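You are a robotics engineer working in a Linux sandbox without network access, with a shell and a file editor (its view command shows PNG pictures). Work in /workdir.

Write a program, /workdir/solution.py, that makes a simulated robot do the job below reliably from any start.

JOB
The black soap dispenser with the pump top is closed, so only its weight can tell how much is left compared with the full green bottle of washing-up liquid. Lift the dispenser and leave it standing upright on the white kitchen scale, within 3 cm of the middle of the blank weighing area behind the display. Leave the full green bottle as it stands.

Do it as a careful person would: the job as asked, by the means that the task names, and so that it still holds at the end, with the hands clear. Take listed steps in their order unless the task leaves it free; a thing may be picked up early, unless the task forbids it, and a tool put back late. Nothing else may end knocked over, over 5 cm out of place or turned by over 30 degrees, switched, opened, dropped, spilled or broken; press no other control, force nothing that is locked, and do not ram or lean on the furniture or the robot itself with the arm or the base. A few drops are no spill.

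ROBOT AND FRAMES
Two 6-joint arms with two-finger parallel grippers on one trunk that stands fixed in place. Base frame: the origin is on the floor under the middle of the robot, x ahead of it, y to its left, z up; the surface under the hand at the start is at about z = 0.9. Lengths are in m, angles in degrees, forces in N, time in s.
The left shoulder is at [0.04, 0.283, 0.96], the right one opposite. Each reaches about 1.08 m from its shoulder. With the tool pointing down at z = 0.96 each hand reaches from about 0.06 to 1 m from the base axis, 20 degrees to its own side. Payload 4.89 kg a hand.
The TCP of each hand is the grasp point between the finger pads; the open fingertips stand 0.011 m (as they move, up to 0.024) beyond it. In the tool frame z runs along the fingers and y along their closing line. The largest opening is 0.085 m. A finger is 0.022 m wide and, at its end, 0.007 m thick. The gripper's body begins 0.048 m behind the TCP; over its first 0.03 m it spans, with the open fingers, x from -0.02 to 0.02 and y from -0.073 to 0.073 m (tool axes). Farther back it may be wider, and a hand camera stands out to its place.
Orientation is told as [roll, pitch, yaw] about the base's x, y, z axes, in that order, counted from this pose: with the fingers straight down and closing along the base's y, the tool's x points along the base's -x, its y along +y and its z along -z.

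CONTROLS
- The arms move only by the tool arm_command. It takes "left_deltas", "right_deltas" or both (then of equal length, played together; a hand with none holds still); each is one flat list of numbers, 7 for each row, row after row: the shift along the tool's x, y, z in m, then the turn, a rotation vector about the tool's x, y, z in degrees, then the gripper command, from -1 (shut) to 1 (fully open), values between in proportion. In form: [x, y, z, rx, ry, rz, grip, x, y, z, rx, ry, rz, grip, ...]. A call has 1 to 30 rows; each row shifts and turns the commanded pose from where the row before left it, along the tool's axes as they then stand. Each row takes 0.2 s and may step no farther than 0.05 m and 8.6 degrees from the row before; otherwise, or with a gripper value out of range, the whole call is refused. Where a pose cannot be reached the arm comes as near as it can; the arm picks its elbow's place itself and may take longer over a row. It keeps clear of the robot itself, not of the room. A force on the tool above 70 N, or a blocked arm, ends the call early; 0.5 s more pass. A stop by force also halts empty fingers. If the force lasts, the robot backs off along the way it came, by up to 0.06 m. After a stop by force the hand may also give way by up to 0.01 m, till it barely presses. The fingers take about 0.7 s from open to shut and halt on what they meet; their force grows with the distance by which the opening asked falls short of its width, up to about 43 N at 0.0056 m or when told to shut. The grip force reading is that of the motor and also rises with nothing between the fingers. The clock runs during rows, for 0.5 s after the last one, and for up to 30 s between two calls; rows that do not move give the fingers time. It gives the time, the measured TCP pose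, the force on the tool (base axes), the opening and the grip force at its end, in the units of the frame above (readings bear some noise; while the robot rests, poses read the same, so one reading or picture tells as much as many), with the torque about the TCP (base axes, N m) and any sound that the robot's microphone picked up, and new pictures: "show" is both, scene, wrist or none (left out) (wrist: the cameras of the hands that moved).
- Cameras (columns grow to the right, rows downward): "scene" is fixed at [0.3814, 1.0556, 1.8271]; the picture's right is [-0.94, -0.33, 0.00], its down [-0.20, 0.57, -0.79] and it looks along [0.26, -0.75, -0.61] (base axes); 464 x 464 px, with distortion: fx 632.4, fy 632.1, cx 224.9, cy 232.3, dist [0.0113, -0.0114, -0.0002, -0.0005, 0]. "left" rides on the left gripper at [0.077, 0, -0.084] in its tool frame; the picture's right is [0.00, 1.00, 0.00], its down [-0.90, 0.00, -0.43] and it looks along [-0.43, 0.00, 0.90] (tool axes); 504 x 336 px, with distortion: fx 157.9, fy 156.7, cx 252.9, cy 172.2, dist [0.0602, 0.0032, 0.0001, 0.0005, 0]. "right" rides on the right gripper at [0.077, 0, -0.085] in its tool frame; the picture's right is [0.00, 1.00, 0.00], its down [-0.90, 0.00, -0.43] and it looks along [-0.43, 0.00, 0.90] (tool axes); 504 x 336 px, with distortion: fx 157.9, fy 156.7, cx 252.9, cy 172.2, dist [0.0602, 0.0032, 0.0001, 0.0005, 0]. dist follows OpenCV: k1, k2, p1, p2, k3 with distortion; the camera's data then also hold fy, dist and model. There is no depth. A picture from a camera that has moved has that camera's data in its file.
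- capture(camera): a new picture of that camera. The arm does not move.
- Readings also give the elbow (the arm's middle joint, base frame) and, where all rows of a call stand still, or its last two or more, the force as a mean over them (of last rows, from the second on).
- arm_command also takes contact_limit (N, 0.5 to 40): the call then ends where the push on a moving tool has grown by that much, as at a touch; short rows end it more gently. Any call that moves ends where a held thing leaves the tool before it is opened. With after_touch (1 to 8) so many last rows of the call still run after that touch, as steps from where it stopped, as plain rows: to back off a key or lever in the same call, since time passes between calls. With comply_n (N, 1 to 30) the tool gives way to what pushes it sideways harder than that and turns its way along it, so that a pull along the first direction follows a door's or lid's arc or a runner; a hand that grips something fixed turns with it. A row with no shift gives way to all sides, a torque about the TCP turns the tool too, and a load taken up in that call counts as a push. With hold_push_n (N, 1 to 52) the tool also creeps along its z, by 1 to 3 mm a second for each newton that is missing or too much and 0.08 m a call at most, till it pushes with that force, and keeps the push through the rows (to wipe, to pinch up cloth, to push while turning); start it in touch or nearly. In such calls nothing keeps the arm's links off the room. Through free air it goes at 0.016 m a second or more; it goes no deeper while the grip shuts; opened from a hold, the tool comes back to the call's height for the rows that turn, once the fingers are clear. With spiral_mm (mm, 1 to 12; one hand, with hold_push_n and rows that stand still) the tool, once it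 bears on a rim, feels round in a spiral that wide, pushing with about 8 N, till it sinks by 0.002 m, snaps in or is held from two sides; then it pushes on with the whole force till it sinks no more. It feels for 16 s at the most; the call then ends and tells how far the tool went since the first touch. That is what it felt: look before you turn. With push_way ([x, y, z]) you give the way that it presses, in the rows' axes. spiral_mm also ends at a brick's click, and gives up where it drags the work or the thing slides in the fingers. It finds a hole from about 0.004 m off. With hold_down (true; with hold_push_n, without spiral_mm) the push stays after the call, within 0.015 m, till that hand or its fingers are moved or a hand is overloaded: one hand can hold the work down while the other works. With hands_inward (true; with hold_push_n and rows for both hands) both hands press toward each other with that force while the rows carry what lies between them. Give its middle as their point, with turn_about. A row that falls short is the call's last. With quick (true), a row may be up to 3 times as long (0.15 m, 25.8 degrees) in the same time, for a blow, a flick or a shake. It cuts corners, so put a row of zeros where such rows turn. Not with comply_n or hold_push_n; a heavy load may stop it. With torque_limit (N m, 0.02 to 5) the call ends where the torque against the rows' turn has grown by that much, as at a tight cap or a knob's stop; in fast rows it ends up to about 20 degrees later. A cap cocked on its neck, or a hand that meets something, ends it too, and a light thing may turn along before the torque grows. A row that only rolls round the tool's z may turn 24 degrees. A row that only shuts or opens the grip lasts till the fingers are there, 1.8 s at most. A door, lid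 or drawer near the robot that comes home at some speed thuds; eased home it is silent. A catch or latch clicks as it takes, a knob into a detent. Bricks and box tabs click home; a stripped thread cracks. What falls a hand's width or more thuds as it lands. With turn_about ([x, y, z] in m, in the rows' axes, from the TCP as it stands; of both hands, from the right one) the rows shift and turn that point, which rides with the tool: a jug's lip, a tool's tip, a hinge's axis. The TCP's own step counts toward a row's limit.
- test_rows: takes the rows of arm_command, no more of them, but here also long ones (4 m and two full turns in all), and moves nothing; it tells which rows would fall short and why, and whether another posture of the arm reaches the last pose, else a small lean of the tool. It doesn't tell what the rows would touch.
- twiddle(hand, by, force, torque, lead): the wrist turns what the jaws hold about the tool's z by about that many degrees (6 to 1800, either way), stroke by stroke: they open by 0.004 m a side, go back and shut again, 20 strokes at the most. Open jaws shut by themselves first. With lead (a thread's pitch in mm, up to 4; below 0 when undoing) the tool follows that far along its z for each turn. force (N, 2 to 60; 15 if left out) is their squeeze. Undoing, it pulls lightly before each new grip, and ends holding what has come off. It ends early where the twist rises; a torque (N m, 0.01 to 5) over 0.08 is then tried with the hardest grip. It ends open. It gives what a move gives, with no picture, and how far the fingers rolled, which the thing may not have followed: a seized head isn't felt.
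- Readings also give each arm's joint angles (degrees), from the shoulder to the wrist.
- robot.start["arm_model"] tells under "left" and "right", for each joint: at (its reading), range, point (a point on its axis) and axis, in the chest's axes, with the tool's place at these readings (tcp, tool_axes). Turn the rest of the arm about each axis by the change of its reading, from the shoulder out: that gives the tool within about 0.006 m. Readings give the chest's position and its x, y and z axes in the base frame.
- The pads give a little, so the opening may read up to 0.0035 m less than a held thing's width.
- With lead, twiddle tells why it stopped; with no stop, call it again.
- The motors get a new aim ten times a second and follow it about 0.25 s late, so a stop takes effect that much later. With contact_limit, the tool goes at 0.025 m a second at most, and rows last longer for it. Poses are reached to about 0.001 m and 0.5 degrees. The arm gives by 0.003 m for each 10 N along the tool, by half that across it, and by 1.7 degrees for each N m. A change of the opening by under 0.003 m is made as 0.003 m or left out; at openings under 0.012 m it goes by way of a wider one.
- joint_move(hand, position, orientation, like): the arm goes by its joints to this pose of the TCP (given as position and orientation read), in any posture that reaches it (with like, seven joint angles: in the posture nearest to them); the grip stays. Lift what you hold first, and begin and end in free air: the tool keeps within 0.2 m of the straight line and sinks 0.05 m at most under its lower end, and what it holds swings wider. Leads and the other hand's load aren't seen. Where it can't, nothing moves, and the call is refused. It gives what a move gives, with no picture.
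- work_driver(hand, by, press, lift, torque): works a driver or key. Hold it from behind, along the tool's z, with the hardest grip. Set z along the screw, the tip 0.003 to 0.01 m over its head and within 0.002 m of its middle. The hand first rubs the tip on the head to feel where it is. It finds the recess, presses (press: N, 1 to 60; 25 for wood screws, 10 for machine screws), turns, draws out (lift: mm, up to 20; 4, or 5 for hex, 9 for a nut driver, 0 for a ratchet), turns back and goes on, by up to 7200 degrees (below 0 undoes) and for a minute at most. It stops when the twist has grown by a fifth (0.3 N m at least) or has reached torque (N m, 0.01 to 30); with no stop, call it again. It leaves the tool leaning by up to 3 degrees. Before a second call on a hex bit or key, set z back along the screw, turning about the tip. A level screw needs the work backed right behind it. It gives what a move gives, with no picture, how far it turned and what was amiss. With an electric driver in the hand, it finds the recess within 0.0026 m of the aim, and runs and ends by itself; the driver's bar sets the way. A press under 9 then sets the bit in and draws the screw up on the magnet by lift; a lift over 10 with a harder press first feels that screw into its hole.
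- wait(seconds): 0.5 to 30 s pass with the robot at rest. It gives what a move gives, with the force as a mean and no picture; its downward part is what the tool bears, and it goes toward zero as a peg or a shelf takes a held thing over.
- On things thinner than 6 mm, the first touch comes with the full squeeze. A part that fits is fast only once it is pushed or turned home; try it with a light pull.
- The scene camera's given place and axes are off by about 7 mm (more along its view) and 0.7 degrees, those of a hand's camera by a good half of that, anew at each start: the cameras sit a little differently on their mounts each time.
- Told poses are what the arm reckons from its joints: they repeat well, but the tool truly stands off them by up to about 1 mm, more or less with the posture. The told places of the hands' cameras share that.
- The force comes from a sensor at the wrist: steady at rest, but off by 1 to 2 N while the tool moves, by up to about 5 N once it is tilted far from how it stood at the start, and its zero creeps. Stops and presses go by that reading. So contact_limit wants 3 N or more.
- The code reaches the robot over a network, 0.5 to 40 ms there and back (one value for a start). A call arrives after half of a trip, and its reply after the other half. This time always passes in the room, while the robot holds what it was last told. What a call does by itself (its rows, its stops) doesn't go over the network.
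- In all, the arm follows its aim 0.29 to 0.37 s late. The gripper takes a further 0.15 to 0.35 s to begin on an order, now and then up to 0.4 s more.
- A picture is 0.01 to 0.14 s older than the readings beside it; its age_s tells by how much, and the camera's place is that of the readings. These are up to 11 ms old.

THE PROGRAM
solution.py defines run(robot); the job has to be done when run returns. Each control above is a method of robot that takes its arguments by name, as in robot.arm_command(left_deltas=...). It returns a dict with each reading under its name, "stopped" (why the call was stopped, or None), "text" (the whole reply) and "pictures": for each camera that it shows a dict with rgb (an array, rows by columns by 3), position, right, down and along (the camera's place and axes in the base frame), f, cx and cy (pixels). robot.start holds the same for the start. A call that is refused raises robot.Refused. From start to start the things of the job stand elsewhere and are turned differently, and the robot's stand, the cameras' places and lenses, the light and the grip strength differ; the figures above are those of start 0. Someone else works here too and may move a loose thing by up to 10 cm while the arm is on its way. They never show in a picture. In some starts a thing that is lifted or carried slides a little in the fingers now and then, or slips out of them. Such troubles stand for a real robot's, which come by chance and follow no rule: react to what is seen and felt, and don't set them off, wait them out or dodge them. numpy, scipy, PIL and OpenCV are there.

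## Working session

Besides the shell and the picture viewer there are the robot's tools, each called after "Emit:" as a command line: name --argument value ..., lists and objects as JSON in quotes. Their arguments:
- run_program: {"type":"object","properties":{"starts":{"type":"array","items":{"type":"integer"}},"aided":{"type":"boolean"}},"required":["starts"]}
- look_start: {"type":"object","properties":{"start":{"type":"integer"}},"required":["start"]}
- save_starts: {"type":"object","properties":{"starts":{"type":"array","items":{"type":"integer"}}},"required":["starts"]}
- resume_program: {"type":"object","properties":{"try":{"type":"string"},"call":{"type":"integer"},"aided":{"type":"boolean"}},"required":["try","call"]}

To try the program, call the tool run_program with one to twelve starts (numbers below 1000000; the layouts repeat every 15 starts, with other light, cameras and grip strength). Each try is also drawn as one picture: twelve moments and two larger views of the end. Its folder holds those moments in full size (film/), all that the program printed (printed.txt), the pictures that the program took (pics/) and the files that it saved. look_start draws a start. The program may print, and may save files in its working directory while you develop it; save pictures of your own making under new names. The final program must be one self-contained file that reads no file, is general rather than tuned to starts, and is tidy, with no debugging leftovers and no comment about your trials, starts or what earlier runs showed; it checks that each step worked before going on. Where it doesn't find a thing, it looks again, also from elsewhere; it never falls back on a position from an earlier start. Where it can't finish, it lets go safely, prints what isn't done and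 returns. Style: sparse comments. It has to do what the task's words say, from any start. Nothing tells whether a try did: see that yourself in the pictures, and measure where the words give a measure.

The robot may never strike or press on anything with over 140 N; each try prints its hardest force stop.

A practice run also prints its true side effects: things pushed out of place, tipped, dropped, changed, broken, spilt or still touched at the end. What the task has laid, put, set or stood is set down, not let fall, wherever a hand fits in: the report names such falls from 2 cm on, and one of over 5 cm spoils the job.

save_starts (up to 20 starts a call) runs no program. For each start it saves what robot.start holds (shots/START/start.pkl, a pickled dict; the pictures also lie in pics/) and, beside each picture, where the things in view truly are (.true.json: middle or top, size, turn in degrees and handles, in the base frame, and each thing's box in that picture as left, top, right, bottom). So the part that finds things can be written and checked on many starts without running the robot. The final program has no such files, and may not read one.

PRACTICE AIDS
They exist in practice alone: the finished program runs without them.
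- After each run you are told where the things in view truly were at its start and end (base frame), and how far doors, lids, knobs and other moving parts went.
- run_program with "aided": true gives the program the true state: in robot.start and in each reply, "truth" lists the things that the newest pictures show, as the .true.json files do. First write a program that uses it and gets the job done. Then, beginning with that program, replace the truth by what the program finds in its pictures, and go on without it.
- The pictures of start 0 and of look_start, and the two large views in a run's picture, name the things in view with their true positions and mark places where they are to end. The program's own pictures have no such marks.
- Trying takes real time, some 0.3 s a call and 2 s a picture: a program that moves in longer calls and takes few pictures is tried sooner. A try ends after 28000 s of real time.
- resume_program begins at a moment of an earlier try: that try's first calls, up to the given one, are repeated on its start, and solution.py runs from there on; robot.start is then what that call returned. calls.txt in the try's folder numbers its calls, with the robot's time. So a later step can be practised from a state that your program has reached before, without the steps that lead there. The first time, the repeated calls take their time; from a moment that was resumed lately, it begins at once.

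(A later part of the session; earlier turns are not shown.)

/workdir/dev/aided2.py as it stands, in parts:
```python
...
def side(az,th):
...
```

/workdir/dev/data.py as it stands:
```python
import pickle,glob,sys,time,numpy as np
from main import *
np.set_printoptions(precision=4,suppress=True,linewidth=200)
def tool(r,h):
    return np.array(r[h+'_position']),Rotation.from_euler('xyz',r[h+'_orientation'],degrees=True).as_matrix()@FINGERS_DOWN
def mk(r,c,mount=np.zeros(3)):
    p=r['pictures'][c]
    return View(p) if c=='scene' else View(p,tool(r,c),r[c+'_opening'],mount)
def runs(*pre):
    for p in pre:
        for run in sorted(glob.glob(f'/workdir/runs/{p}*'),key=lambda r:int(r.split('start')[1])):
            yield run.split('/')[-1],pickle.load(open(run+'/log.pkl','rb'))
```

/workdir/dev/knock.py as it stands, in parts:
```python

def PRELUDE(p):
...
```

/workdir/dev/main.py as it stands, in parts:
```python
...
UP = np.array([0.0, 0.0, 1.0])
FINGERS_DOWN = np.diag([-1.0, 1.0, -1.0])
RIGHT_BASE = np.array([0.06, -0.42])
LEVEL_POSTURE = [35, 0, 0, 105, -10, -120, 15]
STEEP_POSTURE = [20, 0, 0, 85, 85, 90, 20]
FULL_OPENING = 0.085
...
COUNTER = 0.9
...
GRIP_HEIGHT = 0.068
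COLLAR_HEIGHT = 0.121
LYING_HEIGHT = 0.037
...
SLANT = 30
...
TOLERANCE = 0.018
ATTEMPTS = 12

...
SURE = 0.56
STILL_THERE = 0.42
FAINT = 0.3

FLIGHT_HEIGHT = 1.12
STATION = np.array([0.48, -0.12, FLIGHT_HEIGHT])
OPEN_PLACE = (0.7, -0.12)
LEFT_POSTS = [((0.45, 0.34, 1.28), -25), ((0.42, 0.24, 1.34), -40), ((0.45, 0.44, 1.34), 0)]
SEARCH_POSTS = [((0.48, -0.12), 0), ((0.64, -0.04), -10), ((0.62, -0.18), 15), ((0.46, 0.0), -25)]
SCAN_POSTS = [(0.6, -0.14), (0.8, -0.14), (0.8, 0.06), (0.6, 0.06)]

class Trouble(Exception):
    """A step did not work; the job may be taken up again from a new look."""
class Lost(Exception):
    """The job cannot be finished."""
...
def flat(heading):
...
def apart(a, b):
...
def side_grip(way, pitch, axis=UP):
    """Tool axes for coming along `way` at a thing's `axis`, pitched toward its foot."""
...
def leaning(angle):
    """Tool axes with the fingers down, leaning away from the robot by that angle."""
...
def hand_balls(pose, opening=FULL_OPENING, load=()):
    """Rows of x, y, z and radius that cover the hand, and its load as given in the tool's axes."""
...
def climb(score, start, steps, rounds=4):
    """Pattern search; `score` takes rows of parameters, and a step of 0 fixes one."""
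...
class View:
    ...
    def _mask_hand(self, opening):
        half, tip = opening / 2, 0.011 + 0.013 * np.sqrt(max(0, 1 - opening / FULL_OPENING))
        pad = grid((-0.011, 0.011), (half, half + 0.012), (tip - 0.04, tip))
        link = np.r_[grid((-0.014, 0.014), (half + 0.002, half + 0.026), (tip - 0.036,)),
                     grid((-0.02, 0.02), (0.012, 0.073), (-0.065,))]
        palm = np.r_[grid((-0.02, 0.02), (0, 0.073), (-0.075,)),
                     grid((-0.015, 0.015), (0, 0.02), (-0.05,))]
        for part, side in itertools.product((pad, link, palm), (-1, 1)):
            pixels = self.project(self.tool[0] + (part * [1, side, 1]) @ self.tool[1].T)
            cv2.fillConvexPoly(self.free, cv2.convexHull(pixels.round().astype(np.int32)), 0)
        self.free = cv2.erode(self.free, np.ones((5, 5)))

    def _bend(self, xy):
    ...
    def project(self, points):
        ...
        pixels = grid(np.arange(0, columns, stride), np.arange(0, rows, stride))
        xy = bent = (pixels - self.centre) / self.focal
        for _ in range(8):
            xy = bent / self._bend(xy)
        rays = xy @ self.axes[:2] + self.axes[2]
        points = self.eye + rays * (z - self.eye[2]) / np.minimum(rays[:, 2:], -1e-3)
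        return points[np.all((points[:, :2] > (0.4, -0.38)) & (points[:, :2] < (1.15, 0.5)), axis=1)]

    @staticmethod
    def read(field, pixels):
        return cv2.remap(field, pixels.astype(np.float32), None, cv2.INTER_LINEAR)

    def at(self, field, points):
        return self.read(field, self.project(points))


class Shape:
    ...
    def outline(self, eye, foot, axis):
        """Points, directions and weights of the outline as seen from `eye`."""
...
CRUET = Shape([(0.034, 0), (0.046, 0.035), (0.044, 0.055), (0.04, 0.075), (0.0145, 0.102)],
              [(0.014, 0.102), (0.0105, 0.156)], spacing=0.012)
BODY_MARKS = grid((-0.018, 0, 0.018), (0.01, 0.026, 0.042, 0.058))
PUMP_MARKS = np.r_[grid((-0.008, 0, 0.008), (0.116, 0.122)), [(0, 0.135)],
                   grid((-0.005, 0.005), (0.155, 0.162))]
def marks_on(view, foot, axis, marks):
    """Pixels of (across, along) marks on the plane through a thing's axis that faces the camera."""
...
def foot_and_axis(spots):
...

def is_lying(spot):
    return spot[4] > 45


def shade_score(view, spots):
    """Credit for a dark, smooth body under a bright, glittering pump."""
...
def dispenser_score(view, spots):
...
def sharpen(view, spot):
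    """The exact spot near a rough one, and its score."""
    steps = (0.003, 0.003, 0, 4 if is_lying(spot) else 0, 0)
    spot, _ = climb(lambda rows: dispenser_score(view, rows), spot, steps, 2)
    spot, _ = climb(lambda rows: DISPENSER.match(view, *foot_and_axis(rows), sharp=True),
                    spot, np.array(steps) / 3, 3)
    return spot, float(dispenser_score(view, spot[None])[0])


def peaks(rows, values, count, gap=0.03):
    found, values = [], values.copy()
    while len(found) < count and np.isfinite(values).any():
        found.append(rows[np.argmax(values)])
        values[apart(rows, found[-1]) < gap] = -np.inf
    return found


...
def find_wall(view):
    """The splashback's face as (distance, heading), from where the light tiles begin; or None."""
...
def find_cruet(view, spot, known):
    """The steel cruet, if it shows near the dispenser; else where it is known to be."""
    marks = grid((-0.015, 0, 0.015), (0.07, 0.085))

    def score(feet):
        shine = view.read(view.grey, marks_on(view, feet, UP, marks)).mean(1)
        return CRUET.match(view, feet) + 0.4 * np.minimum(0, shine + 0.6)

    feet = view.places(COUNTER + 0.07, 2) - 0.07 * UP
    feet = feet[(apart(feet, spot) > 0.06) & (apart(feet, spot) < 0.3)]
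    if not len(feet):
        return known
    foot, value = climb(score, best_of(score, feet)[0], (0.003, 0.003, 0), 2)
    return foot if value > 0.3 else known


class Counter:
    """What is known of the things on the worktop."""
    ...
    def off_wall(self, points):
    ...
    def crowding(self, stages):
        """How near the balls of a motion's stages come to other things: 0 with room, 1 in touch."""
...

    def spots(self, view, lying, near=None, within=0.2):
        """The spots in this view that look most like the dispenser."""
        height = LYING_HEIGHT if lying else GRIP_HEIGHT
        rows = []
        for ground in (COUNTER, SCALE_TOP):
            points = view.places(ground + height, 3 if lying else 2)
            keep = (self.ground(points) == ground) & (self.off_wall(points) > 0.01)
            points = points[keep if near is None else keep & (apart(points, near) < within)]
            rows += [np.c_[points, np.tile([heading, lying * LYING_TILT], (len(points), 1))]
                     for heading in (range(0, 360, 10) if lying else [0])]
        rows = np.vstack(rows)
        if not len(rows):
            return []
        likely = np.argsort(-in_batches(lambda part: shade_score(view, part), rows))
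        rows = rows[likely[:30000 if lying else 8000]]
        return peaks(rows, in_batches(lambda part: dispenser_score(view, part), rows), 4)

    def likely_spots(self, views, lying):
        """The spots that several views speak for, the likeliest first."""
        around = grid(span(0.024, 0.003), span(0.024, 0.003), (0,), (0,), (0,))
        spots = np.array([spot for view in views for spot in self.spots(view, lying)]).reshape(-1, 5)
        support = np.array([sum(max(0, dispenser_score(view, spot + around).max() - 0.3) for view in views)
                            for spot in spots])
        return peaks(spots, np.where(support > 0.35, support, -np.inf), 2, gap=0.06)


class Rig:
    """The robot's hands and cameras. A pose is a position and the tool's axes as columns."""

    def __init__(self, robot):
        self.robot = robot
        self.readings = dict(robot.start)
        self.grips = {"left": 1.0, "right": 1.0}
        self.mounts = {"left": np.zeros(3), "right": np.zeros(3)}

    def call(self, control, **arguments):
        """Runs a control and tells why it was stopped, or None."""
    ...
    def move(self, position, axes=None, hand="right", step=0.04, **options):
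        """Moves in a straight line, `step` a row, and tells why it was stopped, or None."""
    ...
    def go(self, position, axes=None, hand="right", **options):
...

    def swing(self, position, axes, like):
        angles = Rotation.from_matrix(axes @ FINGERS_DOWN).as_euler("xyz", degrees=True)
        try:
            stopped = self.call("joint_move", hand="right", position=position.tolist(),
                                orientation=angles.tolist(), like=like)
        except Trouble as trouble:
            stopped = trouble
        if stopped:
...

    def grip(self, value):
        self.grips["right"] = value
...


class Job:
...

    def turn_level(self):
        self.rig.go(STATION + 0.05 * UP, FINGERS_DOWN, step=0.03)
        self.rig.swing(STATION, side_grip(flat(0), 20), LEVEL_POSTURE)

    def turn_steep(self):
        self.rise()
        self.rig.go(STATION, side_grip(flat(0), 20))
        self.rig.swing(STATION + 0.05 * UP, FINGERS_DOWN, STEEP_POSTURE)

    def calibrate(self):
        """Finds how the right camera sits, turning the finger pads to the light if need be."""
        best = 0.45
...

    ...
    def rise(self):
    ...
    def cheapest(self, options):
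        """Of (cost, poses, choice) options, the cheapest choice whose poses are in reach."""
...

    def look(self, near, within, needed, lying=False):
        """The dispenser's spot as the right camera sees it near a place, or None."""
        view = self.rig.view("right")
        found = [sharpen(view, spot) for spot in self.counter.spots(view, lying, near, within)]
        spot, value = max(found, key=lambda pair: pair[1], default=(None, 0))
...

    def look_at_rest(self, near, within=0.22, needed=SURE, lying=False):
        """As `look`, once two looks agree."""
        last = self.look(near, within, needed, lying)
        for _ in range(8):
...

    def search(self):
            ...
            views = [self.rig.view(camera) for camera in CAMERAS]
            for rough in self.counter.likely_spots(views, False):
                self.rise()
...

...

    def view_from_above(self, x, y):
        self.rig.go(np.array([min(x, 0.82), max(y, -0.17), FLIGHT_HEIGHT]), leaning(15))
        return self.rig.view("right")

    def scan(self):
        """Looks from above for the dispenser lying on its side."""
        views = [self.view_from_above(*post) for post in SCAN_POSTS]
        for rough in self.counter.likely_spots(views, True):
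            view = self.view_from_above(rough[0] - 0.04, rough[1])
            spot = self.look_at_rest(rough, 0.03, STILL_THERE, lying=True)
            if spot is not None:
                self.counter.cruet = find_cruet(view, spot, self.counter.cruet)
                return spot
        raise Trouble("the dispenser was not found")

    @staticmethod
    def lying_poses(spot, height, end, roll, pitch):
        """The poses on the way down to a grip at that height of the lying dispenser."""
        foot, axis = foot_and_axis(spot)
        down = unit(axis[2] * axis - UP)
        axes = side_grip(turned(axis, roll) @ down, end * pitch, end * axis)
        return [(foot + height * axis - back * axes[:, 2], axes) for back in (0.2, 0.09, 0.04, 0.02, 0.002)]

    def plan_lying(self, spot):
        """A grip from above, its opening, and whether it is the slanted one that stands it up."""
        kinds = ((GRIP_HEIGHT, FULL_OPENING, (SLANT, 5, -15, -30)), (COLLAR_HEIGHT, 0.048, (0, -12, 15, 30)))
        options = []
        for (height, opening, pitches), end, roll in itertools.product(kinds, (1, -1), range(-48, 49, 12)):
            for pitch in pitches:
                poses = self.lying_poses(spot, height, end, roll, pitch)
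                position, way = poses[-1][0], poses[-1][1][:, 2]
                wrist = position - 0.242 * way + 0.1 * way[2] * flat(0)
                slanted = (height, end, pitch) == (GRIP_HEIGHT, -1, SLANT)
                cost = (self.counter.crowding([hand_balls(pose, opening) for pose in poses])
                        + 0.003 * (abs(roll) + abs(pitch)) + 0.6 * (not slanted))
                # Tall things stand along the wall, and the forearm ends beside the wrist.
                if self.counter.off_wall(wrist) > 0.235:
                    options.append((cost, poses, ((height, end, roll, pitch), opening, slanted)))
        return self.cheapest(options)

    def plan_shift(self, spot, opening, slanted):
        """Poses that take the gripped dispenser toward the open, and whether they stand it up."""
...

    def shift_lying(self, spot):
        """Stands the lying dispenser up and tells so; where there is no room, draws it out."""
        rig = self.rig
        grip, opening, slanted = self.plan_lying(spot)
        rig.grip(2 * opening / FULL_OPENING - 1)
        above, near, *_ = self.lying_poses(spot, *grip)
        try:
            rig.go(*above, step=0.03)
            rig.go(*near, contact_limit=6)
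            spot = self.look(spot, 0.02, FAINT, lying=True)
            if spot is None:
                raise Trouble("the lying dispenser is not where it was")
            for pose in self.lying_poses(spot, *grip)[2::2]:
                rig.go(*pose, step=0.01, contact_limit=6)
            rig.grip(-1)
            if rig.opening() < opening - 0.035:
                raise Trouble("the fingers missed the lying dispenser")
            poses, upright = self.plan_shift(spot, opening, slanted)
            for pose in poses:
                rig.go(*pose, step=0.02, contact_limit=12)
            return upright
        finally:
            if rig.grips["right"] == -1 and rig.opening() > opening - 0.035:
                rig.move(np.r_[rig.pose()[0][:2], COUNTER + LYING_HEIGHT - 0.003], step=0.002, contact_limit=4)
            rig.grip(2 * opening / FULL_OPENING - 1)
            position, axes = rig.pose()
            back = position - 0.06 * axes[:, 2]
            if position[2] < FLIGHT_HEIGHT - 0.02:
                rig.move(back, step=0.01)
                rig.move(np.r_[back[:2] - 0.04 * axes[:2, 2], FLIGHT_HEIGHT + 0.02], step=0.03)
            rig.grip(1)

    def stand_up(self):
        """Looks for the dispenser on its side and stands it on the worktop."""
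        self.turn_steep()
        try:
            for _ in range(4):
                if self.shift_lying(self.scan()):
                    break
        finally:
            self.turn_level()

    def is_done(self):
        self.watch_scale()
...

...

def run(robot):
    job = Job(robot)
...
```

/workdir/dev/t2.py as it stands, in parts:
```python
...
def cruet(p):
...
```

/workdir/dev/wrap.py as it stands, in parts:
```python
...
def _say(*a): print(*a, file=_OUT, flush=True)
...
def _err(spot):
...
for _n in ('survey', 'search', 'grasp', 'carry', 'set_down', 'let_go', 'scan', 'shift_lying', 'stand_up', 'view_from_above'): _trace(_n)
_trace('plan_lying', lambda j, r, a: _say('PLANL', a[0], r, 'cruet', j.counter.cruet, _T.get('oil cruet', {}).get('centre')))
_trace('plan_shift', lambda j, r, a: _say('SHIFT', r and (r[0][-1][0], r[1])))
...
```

View /workdir/dev/v.png

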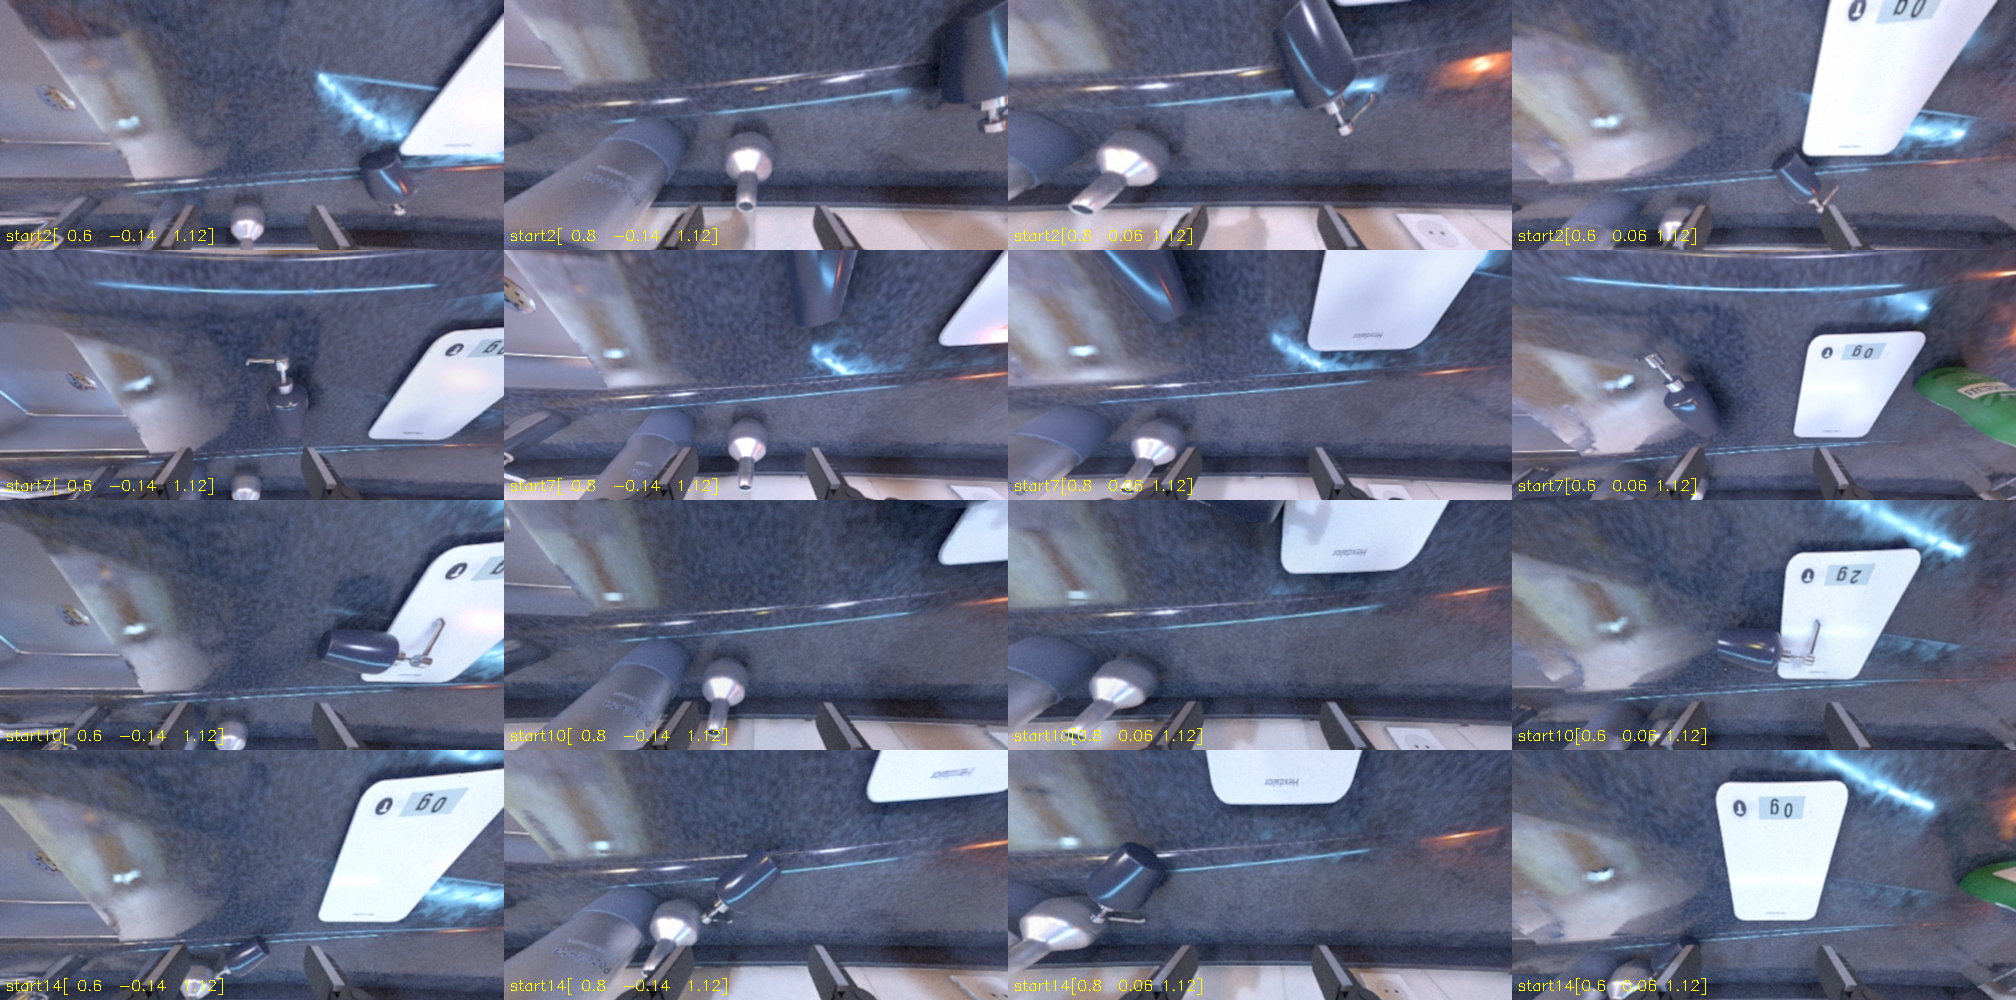

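```bash
cd /workdir/dev; cat > t15.py <<'E'
from data import *
from multiprocessing import Pool
def sets(pre):
    for name,log in runs(*pre):
        say=open('/workdir/runs/'+name+'/say.txt').read()
        mount=np.array([float(x) for x in say.split('MOUNT [')[1].split(']')[0].split()])
        sv=[r for tag,r,T in log if tag=='survey' and 'right' in r['pictures']]
        wall=find_wall(mk(sv[0],'right',mount))
        L=[(r,T) for tag,r,T in log if tag=='view_from_above']; n=0
        for i in range(len(L)-3):
            if all(apart(L[i+k][0]['right_position'],SCAN_POSTS[k])<0.04 for k in range(4)):
                if n<4: yield name,mount,wall,[r for r,T in L[i:i+4]],L[i+3][1]
                n+=1
def support(views,spots):
    tot=0
    for v in views:
        foot,axis=foot_and_axis(spots)
        shown=v.read(v.free,marks_on(v,foot,axis,np.r_[BODY_MARKS,PUMP_MARKS])).mean(1)
        tot=tot+np.where(shown>0.8,dispenser_score(v,spots)-0.25,0)
    return tot
def job(a):
    name,mount,wall,rs,T=a
    views=[mk(r,'right',mount) for r in rs]
    c=Counter(); c.wall=wall; s=T['kitchen scale']; c.scale=np.r_[s['centre'][:2],s['yaw']+90]
    t=time.time()
    spots=[s for v in views for s in c.spots(v,True)]
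    res=[climb(lambda rows:support(views,rows),s,(0.004,0.004,0,5,0),2) for s in spots]
    res.sort(key=lambda x:-x[1]); d=np.array(T['soap dispenser']['centre']); out=[]; seen=[]
    for s,val in res:
        if any(apart(s,q)<0.015 and abs((s[3]-q[3]+180)%360-180)<30 for q in seen): continue
        seen.append(s); f,ax=foot_and_axis(s); e=apart(f+0.061*ax,d)
        if len(out)<3: out.append(f"{val:.2f} e{e*1e3:.0f} w{c.off_wall(s[None])[0]:.3f} {[round(float(dispenser_score(v,s[None])[0]),2) for v in views]}")
    return name[4:]+' '+' | '.join(out)+f' {time.time()-t:.0f}s'
if __name__=='__main__':
    cv2.setNumThreads(1)
    with Pool(4) as p:
        for l in p.imap(job,list(sets(sys.argv[1:]))): print(l)
E
nproc; OMP_NUM_THREADS=1 python3 t15.py 012
```

```text
2
start2 0.78 e3 w0.227 [0.35, 0.29, 0.68, 0.46] | 0.31 e313 w0.026 [0.29, 0.34, 0.43, 0.27] | 0.27 e274 w0.329 [-0.5, -0.5, -0.5, 0.52] 18s
start2 0.65 e6 w0.230 [0.33, 0.09, 0.67, 0.4] | 0.29 e288 w0.028 [0.32, 0.45, 0.27, 0.22] | 0.26 e343 w0.023 [0.44, -0.4, 0.32, 0.13] 18s
start2 0.68 e2 w0.227 [0.33, 0.19, 0.71, 0.45] | 0.41 e367 w-0.011 [0.44, -0.38, 0.46, 0.07] | 0.30 e290 w0.025 [0.33, 0.37, 0.35, 0.25] 18s
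start2 0.70 e3 w0.227 [0.36, 0.21, 0.71, 0.42] | 0.36 e284 w0.026 [0.41, 0.36, 0.35, 0.26] | 0.36 e360 w-0.003 [0.48, -0.41, 0.38, 0.05] 18s
start3 0.47 e5 w0.275 [0.64, 0.24, 0.22, 0.34] | 0.41 e280 w0.041 [0.33, 0.28, 0.56, -0.03] | 0.39 e147 w0.402 [0.54, -0.4, -0.43, 0.35] 18s
start7 0.78 e1 w0.409 [0.54, 0.14, -0.05, 0.74] | 0.63 e385 w0.014 [0.54, 0.37, 0.18, 0.48] | 0.57 e473 w0.008 [0.0, 0.52, 0.18, 0.56] 18s
start7 0.77 e1 w0.409 [0.53, 0.19, -0.02, 0.74] | 0.62 e388 w0.012 [0.5, 0.22, 0.4, 0.46] | 0.53 e384 w0.015 [0.5, 0.35, 0.13, 0.43] 18s
start7 0.78 e2 w0.410 [0.52, 0.18, -0.02, 0.76] | 0.59 e386 w0.012 [0.49, 0.37, 0.13, 0.48] | 0.54 e392 w0.011 [0.37, 0.11, 0.44, 0.47] 18s
start7 0.73 e3 w0.411 [0.48, 0.16, -0.02, 0.75] | 0.57 e396 w0.007 [0.35, 0.13, 0.52, 0.44] | 0.55 e388 w0.011 [0.47, 0.4, 0.17, 0.43] 18s
start10 0.53 e5 w0.354 [0.56, -0.5, -0.51, 0.48] | 0.35 e371 w0.032 [0.44, 0.42, 0.17, 0.26] | 0.34 e53 w0.305 [0.51, 0.06, 0.16, 0.41] 18s
start10 0.44 e3 w0.348 [0.43, -0.38, -0.25, 0.51] | 0.44 e382 w-0.006 [0.43, 0.35, 0.25, 0.4] | 0.38 e26 w0.324 [0.44, -0.03, 0.02, 0.44] 18s
start10 0.41 e26 w0.324 [0.47, -0.1, 0.0, 0.44] | 0.35 e360 w0.033 [0.44, 0.4, 0.16, 0.23] | 0.31 e7 w0.354 [0.44, -0.5, -0.5, 0.37] 18s
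start14 0.77 e0 w0.184 [0.6, 0.58, 0.33, 0.06] | 0.44 e161 w0.043 [0.56, 0.28, 0.35, 0.02] | 0.40 e204 w0.023 [0.38, 0.17, 0.53, 0.0] 19s
start14 0.72 e1 w0.185 [0.55, 0.59, 0.33, 0.14] | 0.46 e161 w0.043 [0.41, 0.41, 0.38, 0.01] | 0.39 e201 w0.025 [0.33, 0.18, 0.55, 0.0] 19s
start14 0.77 e1 w0.184 [0.56, 0.64, 0.33, 0.06] | 0.45 e163 w0.042 [0.48, 0.41, 0.31, -0.0] | 0.42 e200 w-0.012 [0.39, 0.35, 0.15, 0.42] 18s
start14 0.72 e2 w0.186 [0.53, 0.59, 0.35, 0.14] | 0.45 e161 w0.045 [0.46, 0.41, 0.33, 0.0] | 0.41 e173 w0.043 [0.35, 0.36, 0.45, 0.0] 18s
```

```bash
cd /workdir/dev; python3 - <<'E'
s=open('main.py').read()
def rep(a,b,n=1):
    global s
    assert s.count(a)==n,(a,s.count(a))
    s=s.replace(a,b)
rep("FAINT = 0.3\n","")
rep("OPEN_PLACE = (0.7, -0.12)\n","OPEN_PLACE = (0.7, -0.12)\nSINK_SIDE = -0.27\n")
rep('''            pixels = self.project(self.tool[0] + (part * [1, side, 1]) @ self.tool[1].T)
            cv2.fillConvexPoly(self.free, cv2.convexHull(pixels.round().astype(np.int32)), 0)
        self.free = cv2.erode(self.free, np.ones((5, 5)))
''','''            self.mask(self.tool[0] + (part * [1, side, 1]) @ self.tool[1].T)
        self.free = cv2.erode(self.free, np.ones((5, 5)))

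    def mask(self, points):
        cv2.fillConvexPoly(self.free, cv2.convexHull(self.project(points).round().astype(np.int32)), 0)
''')
rep('''def peaks(rows, values, count, gap=0.03):''','''def joint_score(views, spots):
    """What the views that show these spots say for and against them, added up."""
    foot, axis = foot_and_axis(spots)
    marks = np.r_[BODY_MARKS, PUMP_MARKS]
    return sum((view.read(view.free, marks_on(view, foot, axis, marks)).mean(1) > 0.8)
               * (dispenser_score(view, spots) - 0.25) for view in views)


def peaks(rows, values, count, gap=0.03):''')
rep('''    steps = (0.003, 0.003, 0, 4 if is_lying(spot) else 0, 0)
''','''    steps = (0.003, 0.003, 0, 0, 0)
''')
rep('''def is_lying(spot):
    return spot[4] > 45


''','')
rep("(apart(feet, spot) < 0.3)","(apart(feet, spot) < 0.33)")
rep('''    def spots(self, view, lying, near=None, within=0.2):''','''    def spots(self, view, near=None, within=None, lying=False):''')
rep('''    def likely_spots(self, views, lying):
        """The spots that several views speak for, the likeliest first."""''','''    def standing_spots(self, views):
        """The spots that the views of several cameras speak for, the likeliest first."""''')
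rep("for spot in self.spots(view, lying)]","for spot in self.spots(view)]")
rep('''2, gap=0.06)

''','''2, gap=0.06)

    def lying_spot(self, views, spots):
        """The best spot near these ones for the dispenser on its side, and its joint score."""
        def score(rows):
            return joint_score(views, rows) - (self.off_wall(rows) < 0.03)

        return max((climb(score, spot, (0.004, 0.004, 0, 5, 0), 3) for spot in spots),
                   key=lambda found: found[1])

''')
rep('''    def look(self, near, within, needed, lying=False):''','''    def look(self, near, within=0.22, needed=SURE):''')
rep("self.counter.spots(view, lying, near, within)","self.counter.spots(view, near, within)")
rep("def look_at_rest(self, near, within=0.22, needed=SURE, lying=False):","def look_at_rest(self, near):")
rep("self.look(near, within, needed, lying)","self.look(near)",2)
rep("self.counter.likely_spots(views, False)","self.counter.standing_spots(views)")
a=s.index('    def view_from_above(self'); b=s.index('    @staticmethod\n    def lying_poses')
s=s[:a]+'''    def view_from_above(self, x, y):
        """A view down on the worktop; the cruet, whose neck is like a pump, is masked."""
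        out = np.array([min(x, 0.82), max(y, SINK_SIDE + 0.1)]) - RIGHT_BASE
        place = RIGHT_BASE + out * min(1, 0.85 / np.linalg.norm(out))
        self.rig.go(np.r_[place, FLIGHT_HEIGHT], leaning(15))
        view = self.rig.view("right")
        if self.counter.cruet is None:
            self.counter.cruet = find_cruet(view, OPEN_PLACE, None)
        if self.counter.cruet is not None:
            view.mask(CRUET.outline(view.eye, self.counter.cruet[None], UP)[0][0])
        return view

    def scan(self):
        """Looks from above for the dispenser lying on its side."""
        counter = self.counter
        views = [self.view_from_above(*post) for post in SCAN_POSTS]
        spots = [spot for view in views for spot in counter.spots(view, lying=True)]
        rough, _ = counter.lying_spot(views, spots)
        views += [self.view_from_above(rough[0] - 0.04, rough[1] + side) for side in (0.04, -0.04)]
        spot, value = counter.lying_spot(views, [rough, *counter.spots(views[-1], rough, 0.08, True)])
        if value < LYING_SURE:
            raise Trouble("the dispenser was not found")
        return spot

'''+s[b:]
rep("STILL_THERE = 0.42\n","STILL_THERE = 0.42\nLYING_SURE = 0.7\n")
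rep("SCAN_POSTS = [(0.6, -0.14), (0.8, -0.14), (0.8, 0.06), (0.6, 0.06)]","SCAN_POSTS = [(0.8, -0.14), (0.8, 0.06), (0.6, 0.06), (0.6, -0.14)]")
open('main.py','w').write(s)
E
python3 - <<'E'
s=open('t15.py').read()
s=s.replace("SCAN_POSTS[k]","[(0.6, -0.14), (0.8, -0.14), (0.8, 0.06), (0.6, 0.06)][k]")
s=s.replace("    t=time.time()\n","""    t=time.time()
    cr=find_cruet(views[1],OPEN_PLACE,None); name+=' cruet %d'%(apart(cr,T['oil cruet']['centre'])*1e3) if cr is not None else ' no cruet'
    if cr is not None:
        for v in views: v.mask(CRUET.outline(v.eye,cr[None],UP)[0][0])
""").replace("c.spots(v,True)","c.spots(v,lying=True)").replace("res=[climb(lambda rows:support(views,rows),s,(0.004,0.004,0,5,0),2) for s in spots]","res=[c.lying_spot(views,[s]) for s in spots]").replace("if n<4","if n<3").replace("len(out)<3","len(out)<2").replace("Pool(4)","Pool(2)")
open('t15.py','w').write(s)
E
OMP_NUM_THREADS=1 python3 t15.py 012
```

```text
start2 cruet 1 0.78 e3 w0.227 [0.35, 0.29, 0.68, 0.46] | 0.28 e274 w0.328 [-0.5, -0.5, -0.5, 0.53] 9s
start2 cruet 1 0.71 e4 w0.228 [0.32, 0.14, 0.71, 0.42] | 0.26 e276 w0.329 [-0.5, -0.5, -0.5, 0.51] 9s
start2 cruet 1 0.73 e4 w0.228 [0.34, 0.24, 0.72, 0.43] | 0.27 e275 w0.327 [-0.5, -0.5, -0.5, 0.52] 9s
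start3 cruet 0 0.51 e2 w0.277 [0.61, 0.32, 0.34, 0.4] | 0.41 e147 w0.402 [0.54, -0.36, -0.42, 0.37] 9s
start7 cruet 3 0.79 e2 w0.410 [0.53, 0.16, -0.02, 0.76] | 0.36 e658 w0.047 [0.49, -0.24, 0.37, 0.12] 9s
start7 cruet 2 0.78 e1 w0.409 [0.55, 0.18, -0.03, 0.74] | 0.22 e464 w0.040 [0.04, 0.47, 0.04, 0.29] 9s
start7 cruet 4 0.78 e2 w0.410 [0.52, 0.17, -0.02, 0.76] | 0.37 e657 w0.048 [0.48, -0.28, 0.4, 0.14] 8s
start10 cruet 3 0.53 e5 w0.354 [0.56, -0.5, -0.51, 0.48] | 0.34 e54 w0.304 [0.51, 0.05, 0.13, 0.44] 9s
start10 cruet 2 0.46 e2 w0.349 [0.43, -0.4, -0.26, 0.54] | 0.38 e26 w0.324 [0.44, -0.03, 0.02, 0.44] 9s
start10 cruet 2 0.42 e26 w0.324 [0.47, -0.1, -0.01, 0.45] | 0.32 e33 w0.316 [0.48, -0.08, -0.02, 0.34] 9s
start14 cruet 3 0.64 e0 w0.184 [0.59, 0.56, 0.24, 0.04] | 0.16 e53 w0.200 [0.4, 0.21, 0.31, 0.09] 8s
start14 cruet 3 0.59 e1 w0.185 [0.54, 0.55, 0.27, 0.1] | 0.10 e162 w0.041 [0.27, 0.27, 0.35, 0.01] 9s
start14 cruet 5 0.62 e1 w0.184 [0.54, 0.57, 0.26, 0.02] | 0.10 e184 w0.209 [0.3, 0.32, -0.19, 0.28] 8s
```

```bash
cd /workdir/dev; python3 - <<'E'
s=open('main.py').read()
def rep(a,b,n=1):
    global s
    assert s.count(a)==n,(a,s.count(a))
    s=s.replace(a,b)
rep("SINK_SIDE = -0.27","SINK_SIDE = -0.28")
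rep("max(y, SINK_SIDE + 0.1)","max(y, SINK_SIDE + 0.12)")
rep("ATTEMPTS = 12","ATTEMPTS = 10")
a=s.index('    def swing(self'); b=s.index('    def grip(self, value)')
s=s[:a]+'''    def swing(self, start, end, like):
        """Changes the right arm's posture between two poses in free air."""
        angles = Rotation.from_matrix(end[1] @ FINGERS_DOWN).as_euler("xyz", degrees=True)
        try:
            self.go(*start, step=0.03)
            stopped = self.call("joint_move", hand="right", position=end[0].tolist(),
                                orientation=angles.tolist(), like=like)
        except Trouble as trouble:
            stopped = trouble
        if stopped:
            raise Lost(f"the right arm did not change its posture: {stopped}")

'''+s[b:]
a=s.index('    def turn_level(self'); b=s.index('    def calibrate(self')
s=s[:a]+'''    def turn_level(self):
        self.rig.swing((STATION + 0.05 * UP, FINGERS_DOWN), (STATION, side_grip(flat(0), 20)), LEVEL_POSTURE)

    def turn_steep(self):
        self.rise()
        self.rig.swing((STATION, side_grip(flat(0), 20)), (STATION + 0.05 * UP, FINGERS_DOWN), STEEP_POSTURE)

'''+s[b:]
a=s.index('    def plan_lying(self'); b=s.index('    def plan_shift(self')
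s=s[:a]+'''    def plan_lying(self, spot):
        """A grip from above: its poses, its opening, and whether it is the slanted one."""
        kinds = ((GRIP_HEIGHT, FULL_OPENING, (SLANT, 5, -15, -30)), (COLLAR_HEIGHT, 0.048, (0, -12, 15, 30)))
        options = []
        for (height, opening, pitches), end, roll in itertools.product(kinds, (1, -1), range(-48, 49, 12)):
            for pitch in pitches:
                poses = self.lying_poses(spot, height, end, roll, pitch)
                stages = np.array([hand_balls(pose, opening) for pose in poses])
                slanted = (height, end, pitch) == (GRIP_HEIGHT, -1, SLANT)
                cost = self.counter.crowding(stages) + 0.003 * (abs(roll) + abs(pitch)) + 0.6 * (not slanted)
                if self.counter.clears_sink_corner(stages, poses[-1]):
                    options.append((cost, poses, (poses, opening, slanted)))
        return self.cheapest(options)

'''+s[b:]
rep('''    def spots(self, view,''','''    def clears_sink_corner(self, balls, pose):
        """Whether a hand from above, and the forearm beside it, miss the tall things by the sink."""
        way = pose[1][:, 2]
        wrist = pose[0] - 0.242 * way + 0.1 * way[2] * flat(0)
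        gaps = np.maximum(balls[..., 1] - SINK_SIDE, self.off_wall(balls) - 0.19) - balls[..., 3]
        return gaps.min() > 0 and self.off_wall(wrist) > 0.235

    def spots(self, view,''')
a=s.index('    def shift_lying(self'); b=s.index('    def is_done(self')
s=s[:a]+'''    def shift_lying(self, spot):
        """Stands the lying dispenser up and tells so; where there is no room, draws it out."""
        rig = self.rig
        poses, opening, slanted = self.plan_lying(spot)
        rig.grip(2 * opening / FULL_OPENING - 1)
        try:
            for pose, step in zip(poses[::2], (0.03, 0.02, 0.01)):
                rig.go(*pose, step=step, contact_limit=7)
            rig.grip(-1)
            if rig.opening() < opening - 0.035:
                raise Trouble("the fingers missed the lying dispenser")
            poses, upright = self.plan_shift(spot, opening, slanted)
            for pose in poses:
                rig.go(*pose, step=0.02, contact_limit=12)
            return upright
        finally:
            self.leave_lying(opening)

    def leave_lying(self, opening):
        """Lowers what the hand took from above till it rests, lets go and backs out."""
        rig = self.rig
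        if rig.grips["right"] == -1 and rig.opening() > opening - 0.035:
            rig.move(np.r_[rig.pose()[0][:2], COUNTER + LYING_HEIGHT - 0.003], step=0.002, contact_limit=4)
        rig.grip(2 * opening / FULL_OPENING - 1)
        position, axes = rig.pose()
        if position[2] < FLIGHT_HEIGHT - 0.04:
            rig.move(position - 0.06 * axes[:, 2], step=0.01)
            rig.move(np.r_[(position - 0.1 * axes[:, 2])[:2], FLIGHT_HEIGHT + 0.02], step=0.03)
        rig.grip(1)

    def stand_up(self):
        """Looks for the dispenser on its side and stands it on the worktop."""
        self.turn_steep()
        try:
            for _ in range(5):
                spot = self.scan()
                try:
                    if self.shift_lying(spot):
                        return
                except Trouble as trouble:
                    print(f"Looking again: {trouble}.")
            raise Lost("it lies on its side and could not be stood up")
        finally:
            self.turn_level()

'''+s[b:]
open('main.py','w').write(s)
w=open('wrap.py').read()
w=w.replace("_say('PLANL', a[0], r, 'cruet'","_say('PLANL', a[0], r and (r[0][-1][0], r[0][-1][1][:, 2], r[1:]), 'cruet'")
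w=w.replace("def run(robot):","""_ls = Counter.lying_spot
def _ls2(s, *a):
    r = _ls(s, *a); _say('LYING', r[0], round(r[1], 2), _err(r[0])); return r
Counter.lying_spot = _ls2
def run(robot):""")
open('wrap.py','w').write(w)
E
cat > lie.sh <<'E'
for r in /workdir/runs/$1*; do echo "== ${r##*/}"; grep -E "^(KNOCK|PRELUDE|LYING|PLANL|SHIFT|TROUBLE)|heard|stopped" $r/say.txt | sed 's/(right hand)//; s/; the commanded.*//; s/array//g; s/  */ /g; s/the force on the tool changed by as much as was asked/touch/' | cut -c1-175 | head -${2:-14}; done
E
cat main.py wrap.py knock.py > ../solution.py; python3 -c "import main"
```

```text
(no output)
```

Emit:
run_program --starts '[2,7,14,10,13]' --aided true

```text
start 2: the program ran to its end; ended at 170 s after 145 calls; force stops 0; side effects: none; picture: runs/013_start2/film.png
truly, at the start (base frame, m): soap dispenser middle [0.683, -0.044, 0.961], turned -96.0 degrees; kitchen scale pan top [0.588, 0.217, 0.918], turned -90.0 degrees; washing-up liquid middle [0.559, 0.53, 1.012], turned 90.0 degrees; soap pump middle [0.672, -0.043, 1.054], slid to -0.0 (shut 0.0, open 0.018); kitchen scale tare button middle [0.484, 0.162, 0.919], slid to -0.0 (shut 0.0, open 0.002); kitchen scale middle [0.57, 0.217, 0.909], turned -90.0 degrees
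truly, at the end (base frame, m): soap dispenser middle [0.594, 0.217, 0.979], turned -179.0 degrees; kitchen scale pan top [0.588, 0.217, 0.918], turned -90.0 degrees; washing-up liquid middle [0.559, 0.53, 1.012], turned 90.0 degrees; soap pump middle [0.594, 0.228, 1.072], slid to -0.0 (shut 0.0, open 0.018); kitchen scale tare button middle [0.484, 0.162, 0.919], slid to -0.0 (shut 0.0, open 0.002); kitchen scale middle [0.57, 0.217, 0.909], turned -90.0 degrees
truly, parts that move: soap pump slides from 0 (shut) to 18 (open) mm: -0 at the start, -0 to -0 on the way, -0 at the end; kitchen scale tare button slides from 0 (shut) to 2 (open) mm: -0 at the start, -0 to -0 on the way, -0 at the end; water filter lever turns from 0 (shut) to 80 (open) degrees: 0 at the start, 0 to 0 on the way, 0 at the end; tap lever turns from 0 (shut) to 28 (open) degrees: -0 at the start, -0 to -0 on the way, -0 at the end; tap temperature collar turns from 0 (shut) to 60 (open) degrees: 0 at the start, 0 to 0 on the way, 0 at the end; wide top drawer slides from 0 (shut) to 400 (open) mm: 0 at the start, 0 to 0 on the way, 0 at the end
The dispenser stands on the middle of the scale's weighing area.

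start 7: the program ran to its end; ended at 222 s after 172 calls; force stops 0; side effects: none; picture: runs/013_start7/film.png
truly, at the start (base frame, m): soap dispenser middle [0.75, -0.03, 0.961], turned 16.0 degrees; kitchen scale pan top [0.688, 0.22, 0.918], turned -90.0 degrees; washing-up liquid middle [0.644, 0.386, 1.012], turned -91.0 degrees; kitchen scale tare button middle [0.584, 0.165, 0.919], slid to -0.0 (shut 0.0, open 0.002); kitchen scale middle [0.67, 0.22, 0.909], turned -90.0 degrees; soap pump middle [0.753, -0.041, 1.054], slid to -0.0 (shut 0.0, open 0.018)
truly, at the end (base frame, m): soap dispenser middle [0.69, 0.224, 0.979], turned 170.0 degrees; kitchen scale pan top [0.688, 0.22, 0.918], turned -90.0 degrees; washing-up liquid middle [0.644, 0.386, 1.012], turned -91.0 degrees; soap pump middle [0.692, 0.235, 1.072], slid to -0.0 (shut 0.0, open 0.018); kitchen scale tare button middle [0.584, 0.165, 0.919], slid to -0.0 (shut 0.0, open 0.002); kitchen scale middle [0.67, 0.22, 0.909], turned -90.0 degrees
truly, parts that move: kitchen scale tare button slides from 0 (shut) to 2 (open) mm: -0 at the start, -0 to -0 on the way, -0 at the end; soap pump slides from 0 (shut) to 18 (open) mm: -0 at the start, -0 to -0 on the way, -0 at the end; water filter lever turns from 0 (shut) to 80 (open) degrees: 0 at the start, 0 to 0 on the way, 0 at the end; wide top drawer slides from 0 (shut) to 400 (open) mm: 0 at the start, 0 to 0 on the way, 0 at the end
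The dispenser stands on the middle of the scale's weighing area.

start 14: the program ran to its end; ended at 229 s after 173 calls; force stops 0; side effects: none; picture: runs/013_start14/film.png
truly, at the start (base frame, m): soap dispenser middle [0.748, -0.129, 0.961], turned -169.0 degrees; kitchen scale pan top [0.638, 0.087, 0.918], turned -90.0 degrees; washing-up liquid middle [0.646, 0.453, 1.012], turned 97.0 degrees; kitchen scale middle [0.62, 0.087, 0.909], turned -90.0 degrees; kitchen scale tare button middle [0.534, 0.032, 0.919], slid to -0.0 (shut 0.0, open 0.002); soap pump middle [0.746, -0.118, 1.054], slid to -0.0 (shut 0.0, open 0.018)
truly, at the end (base frame, m): soap dispenser middle [0.642, 0.089, 0.979], turned 171.0 degrees; kitchen scale pan top [0.638, 0.087, 0.918], turned -90.0 degrees; washing-up liquid middle [0.646, 0.453, 1.012], turned 97.0 degrees; soap pump middle [0.644, 0.1, 1.072], slid to -0.0 (shut 0.0, open 0.018); kitchen scale tare button middle [0.534, 0.032, 0.919], slid to -0.0 (shut 0.0, open 0.002); kitchen scale middle [0.62, 0.087, 0.909], turned -90.0 degrees
truly, parts that move: kitchen scale tare button slides from 0 (shut) to 2 (open) mm: -0 at the start, -0 to -0 on the way, -0 at the end; soap pump slides from 0 (shut) to 18 (open) mm: -0 at the start, -0 to -0 on the way, -0 at the end; water filter lever turns from 0 (shut) to 80 (open) degrees: 0 at the start, 0 to 0 on the way, 0 at the end; tap temperature collar turns from 0 (shut) to 60 (open) degrees: 0 at the start, 0 to 0 on the way, 0 at the end; tap lever turns from 0 (shut) to 28 (open) degrees: -0 at the start, -0 to -0 on the way, -0 at the end; wide top drawer slides from 0 (shut) to 400 (open) mm: 0 at the start, 0 to 0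 on the way, 0 at the end
Looking again: there is no free way in reach.
The dispenser stands on the middle of the scale's weighing area.

start 10: the program ran to its end; ended at 190 s after 151 calls; force stops 0; side effects: none; picture: runs/013_start10/film.png
truly, at the start (base frame, m): soap dispenser middle [0.818, -0.071, 0.961], turned 101.0 degrees; kitchen scale pan top [0.654, 0.17, 0.918], turned -90.0 degrees; washing-up liquid middle [0.592, 0.532, 1.012], turned 147.0 degrees; kitchen scale tare button middle [0.55, 0.115, 0.919], slid to -0.0 (shut 0.0, open 0.002); kitchen scale middle [0.636, 0.17, 0.909], turned -90.0 degrees; soap pump middle [0.829, -0.069, 1.054], slid to -0.0 (shut 0.0, open 0.018)
truly, at the end (base frame, m): soap dispenser middle [0.658, 0.17, 0.979], turned 65.0 degrees; kitchen scale pan top [0.654, 0.17, 0.918], turned -90.0 degrees; washing-up liquid middle [0.592, 0.532, 1.012], turned 147.0 degrees; soap pump middle [0.668, 0.165, 1.072], slid to -0.0 (shut 0.0, open 0.018); kitchen scale tare button middle [0.55, 0.115, 0.919], slid to -0.0 (shut 0.0, open 0.002); kitchen scale middle [0.636, 0.17, 0.909], turned -90.0 degrees
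truly, parts that move: kitchen scale tare button slides from 0 (shut) to 2 (open) mm: -0 at the start, -0 to -0 on the way, -0 at the end; soap pump slides from 0 (shut) to 18 (open) mm: -0 at the start, -0 to -0 on the way, -0 at the end; water filter lever turns from 0 (shut) to 80 (open) degrees: 0 at the start, 0 to 0 on the way, 0 at the end; wide top drawer slides from 0 (shut) to 400 (open) mm: 0 at the start, 0 to 0 on the way, 0 at the end
The dispenser stands on the middle of the scale's weighing area.

start 13: the program ran to its end; ended at 254 s after 193 calls; force stops 0; side effects: none; picture: runs/013_start13/film.png
truly, at the start (base frame, m): soap dispenser middle [0.911, -0.081, 0.961], turned -2.0 degrees; kitchen scale pan top [0.606, 0.12, 0.918], turned -90.0 degrees; washing-up liquid middle [0.611, 0.451, 1.012], turned 21.0 degrees; kitchen scale middle [0.588, 0.12, 0.909], turned -90.0 degrees; kitchen scale tare button middle [0.502, 0.065, 0.919], slid to -0.0 (shut 0.0, open 0.002); water filter lever middle [0.901, -0.39, 1.183], turned to 0.0 degrees (shut 0.0, open 80.0); soap pump middle [0.911, -0.092, 1.054], slid to -0.0 (shut 0.0, open 0.018); oil cruet middle [0.883, -0.254, 0.977], turned -90.0 degrees
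truly, at the end (base frame, m): soap dispenser middle [0.608, 0.119, 0.979], turned -46.0 degrees; kitchen scale pan top [0.606, 0.12, 0.918], turned -90.0 degrees; washing-up liquid middle [0.611, 0.451, 1.012], turned 21.0 degrees; soap pump middle [0.6, 0.111, 1.072], slid to -0.0 (shut 0.0, open 0.018); kitchen scale tare button middle [0.502, 0.065, 0.919], slid to -0.0 (shut 0.0, open 0.002); kitchen scale middle [0.588, 0.12, 0.909], turned -90.0 degrees
truly, parts that move: kitchen scale tare button slides from 0 (shut) to 2 (open) mm: -0 at the start, -0 to -0 on the way, -0 at the end; water filter lever turns from 0 (shut) to 80 (open) degrees: 0 at the start, 0 to 0 on the way, 0 at the end; soap pump slides from 0 (shut) to 18 (open) mm: -0 at the start, -0 to -0 on the way, -0 at the end; wide top drawer slides from 0 (shut) to 400 (open) mm: 0 at the start, 0 to 0 on the way, 0 at the end
Looking again: the dispenser is not where it was.
The dispenser stands on the middle of the scale's weighing area.
```

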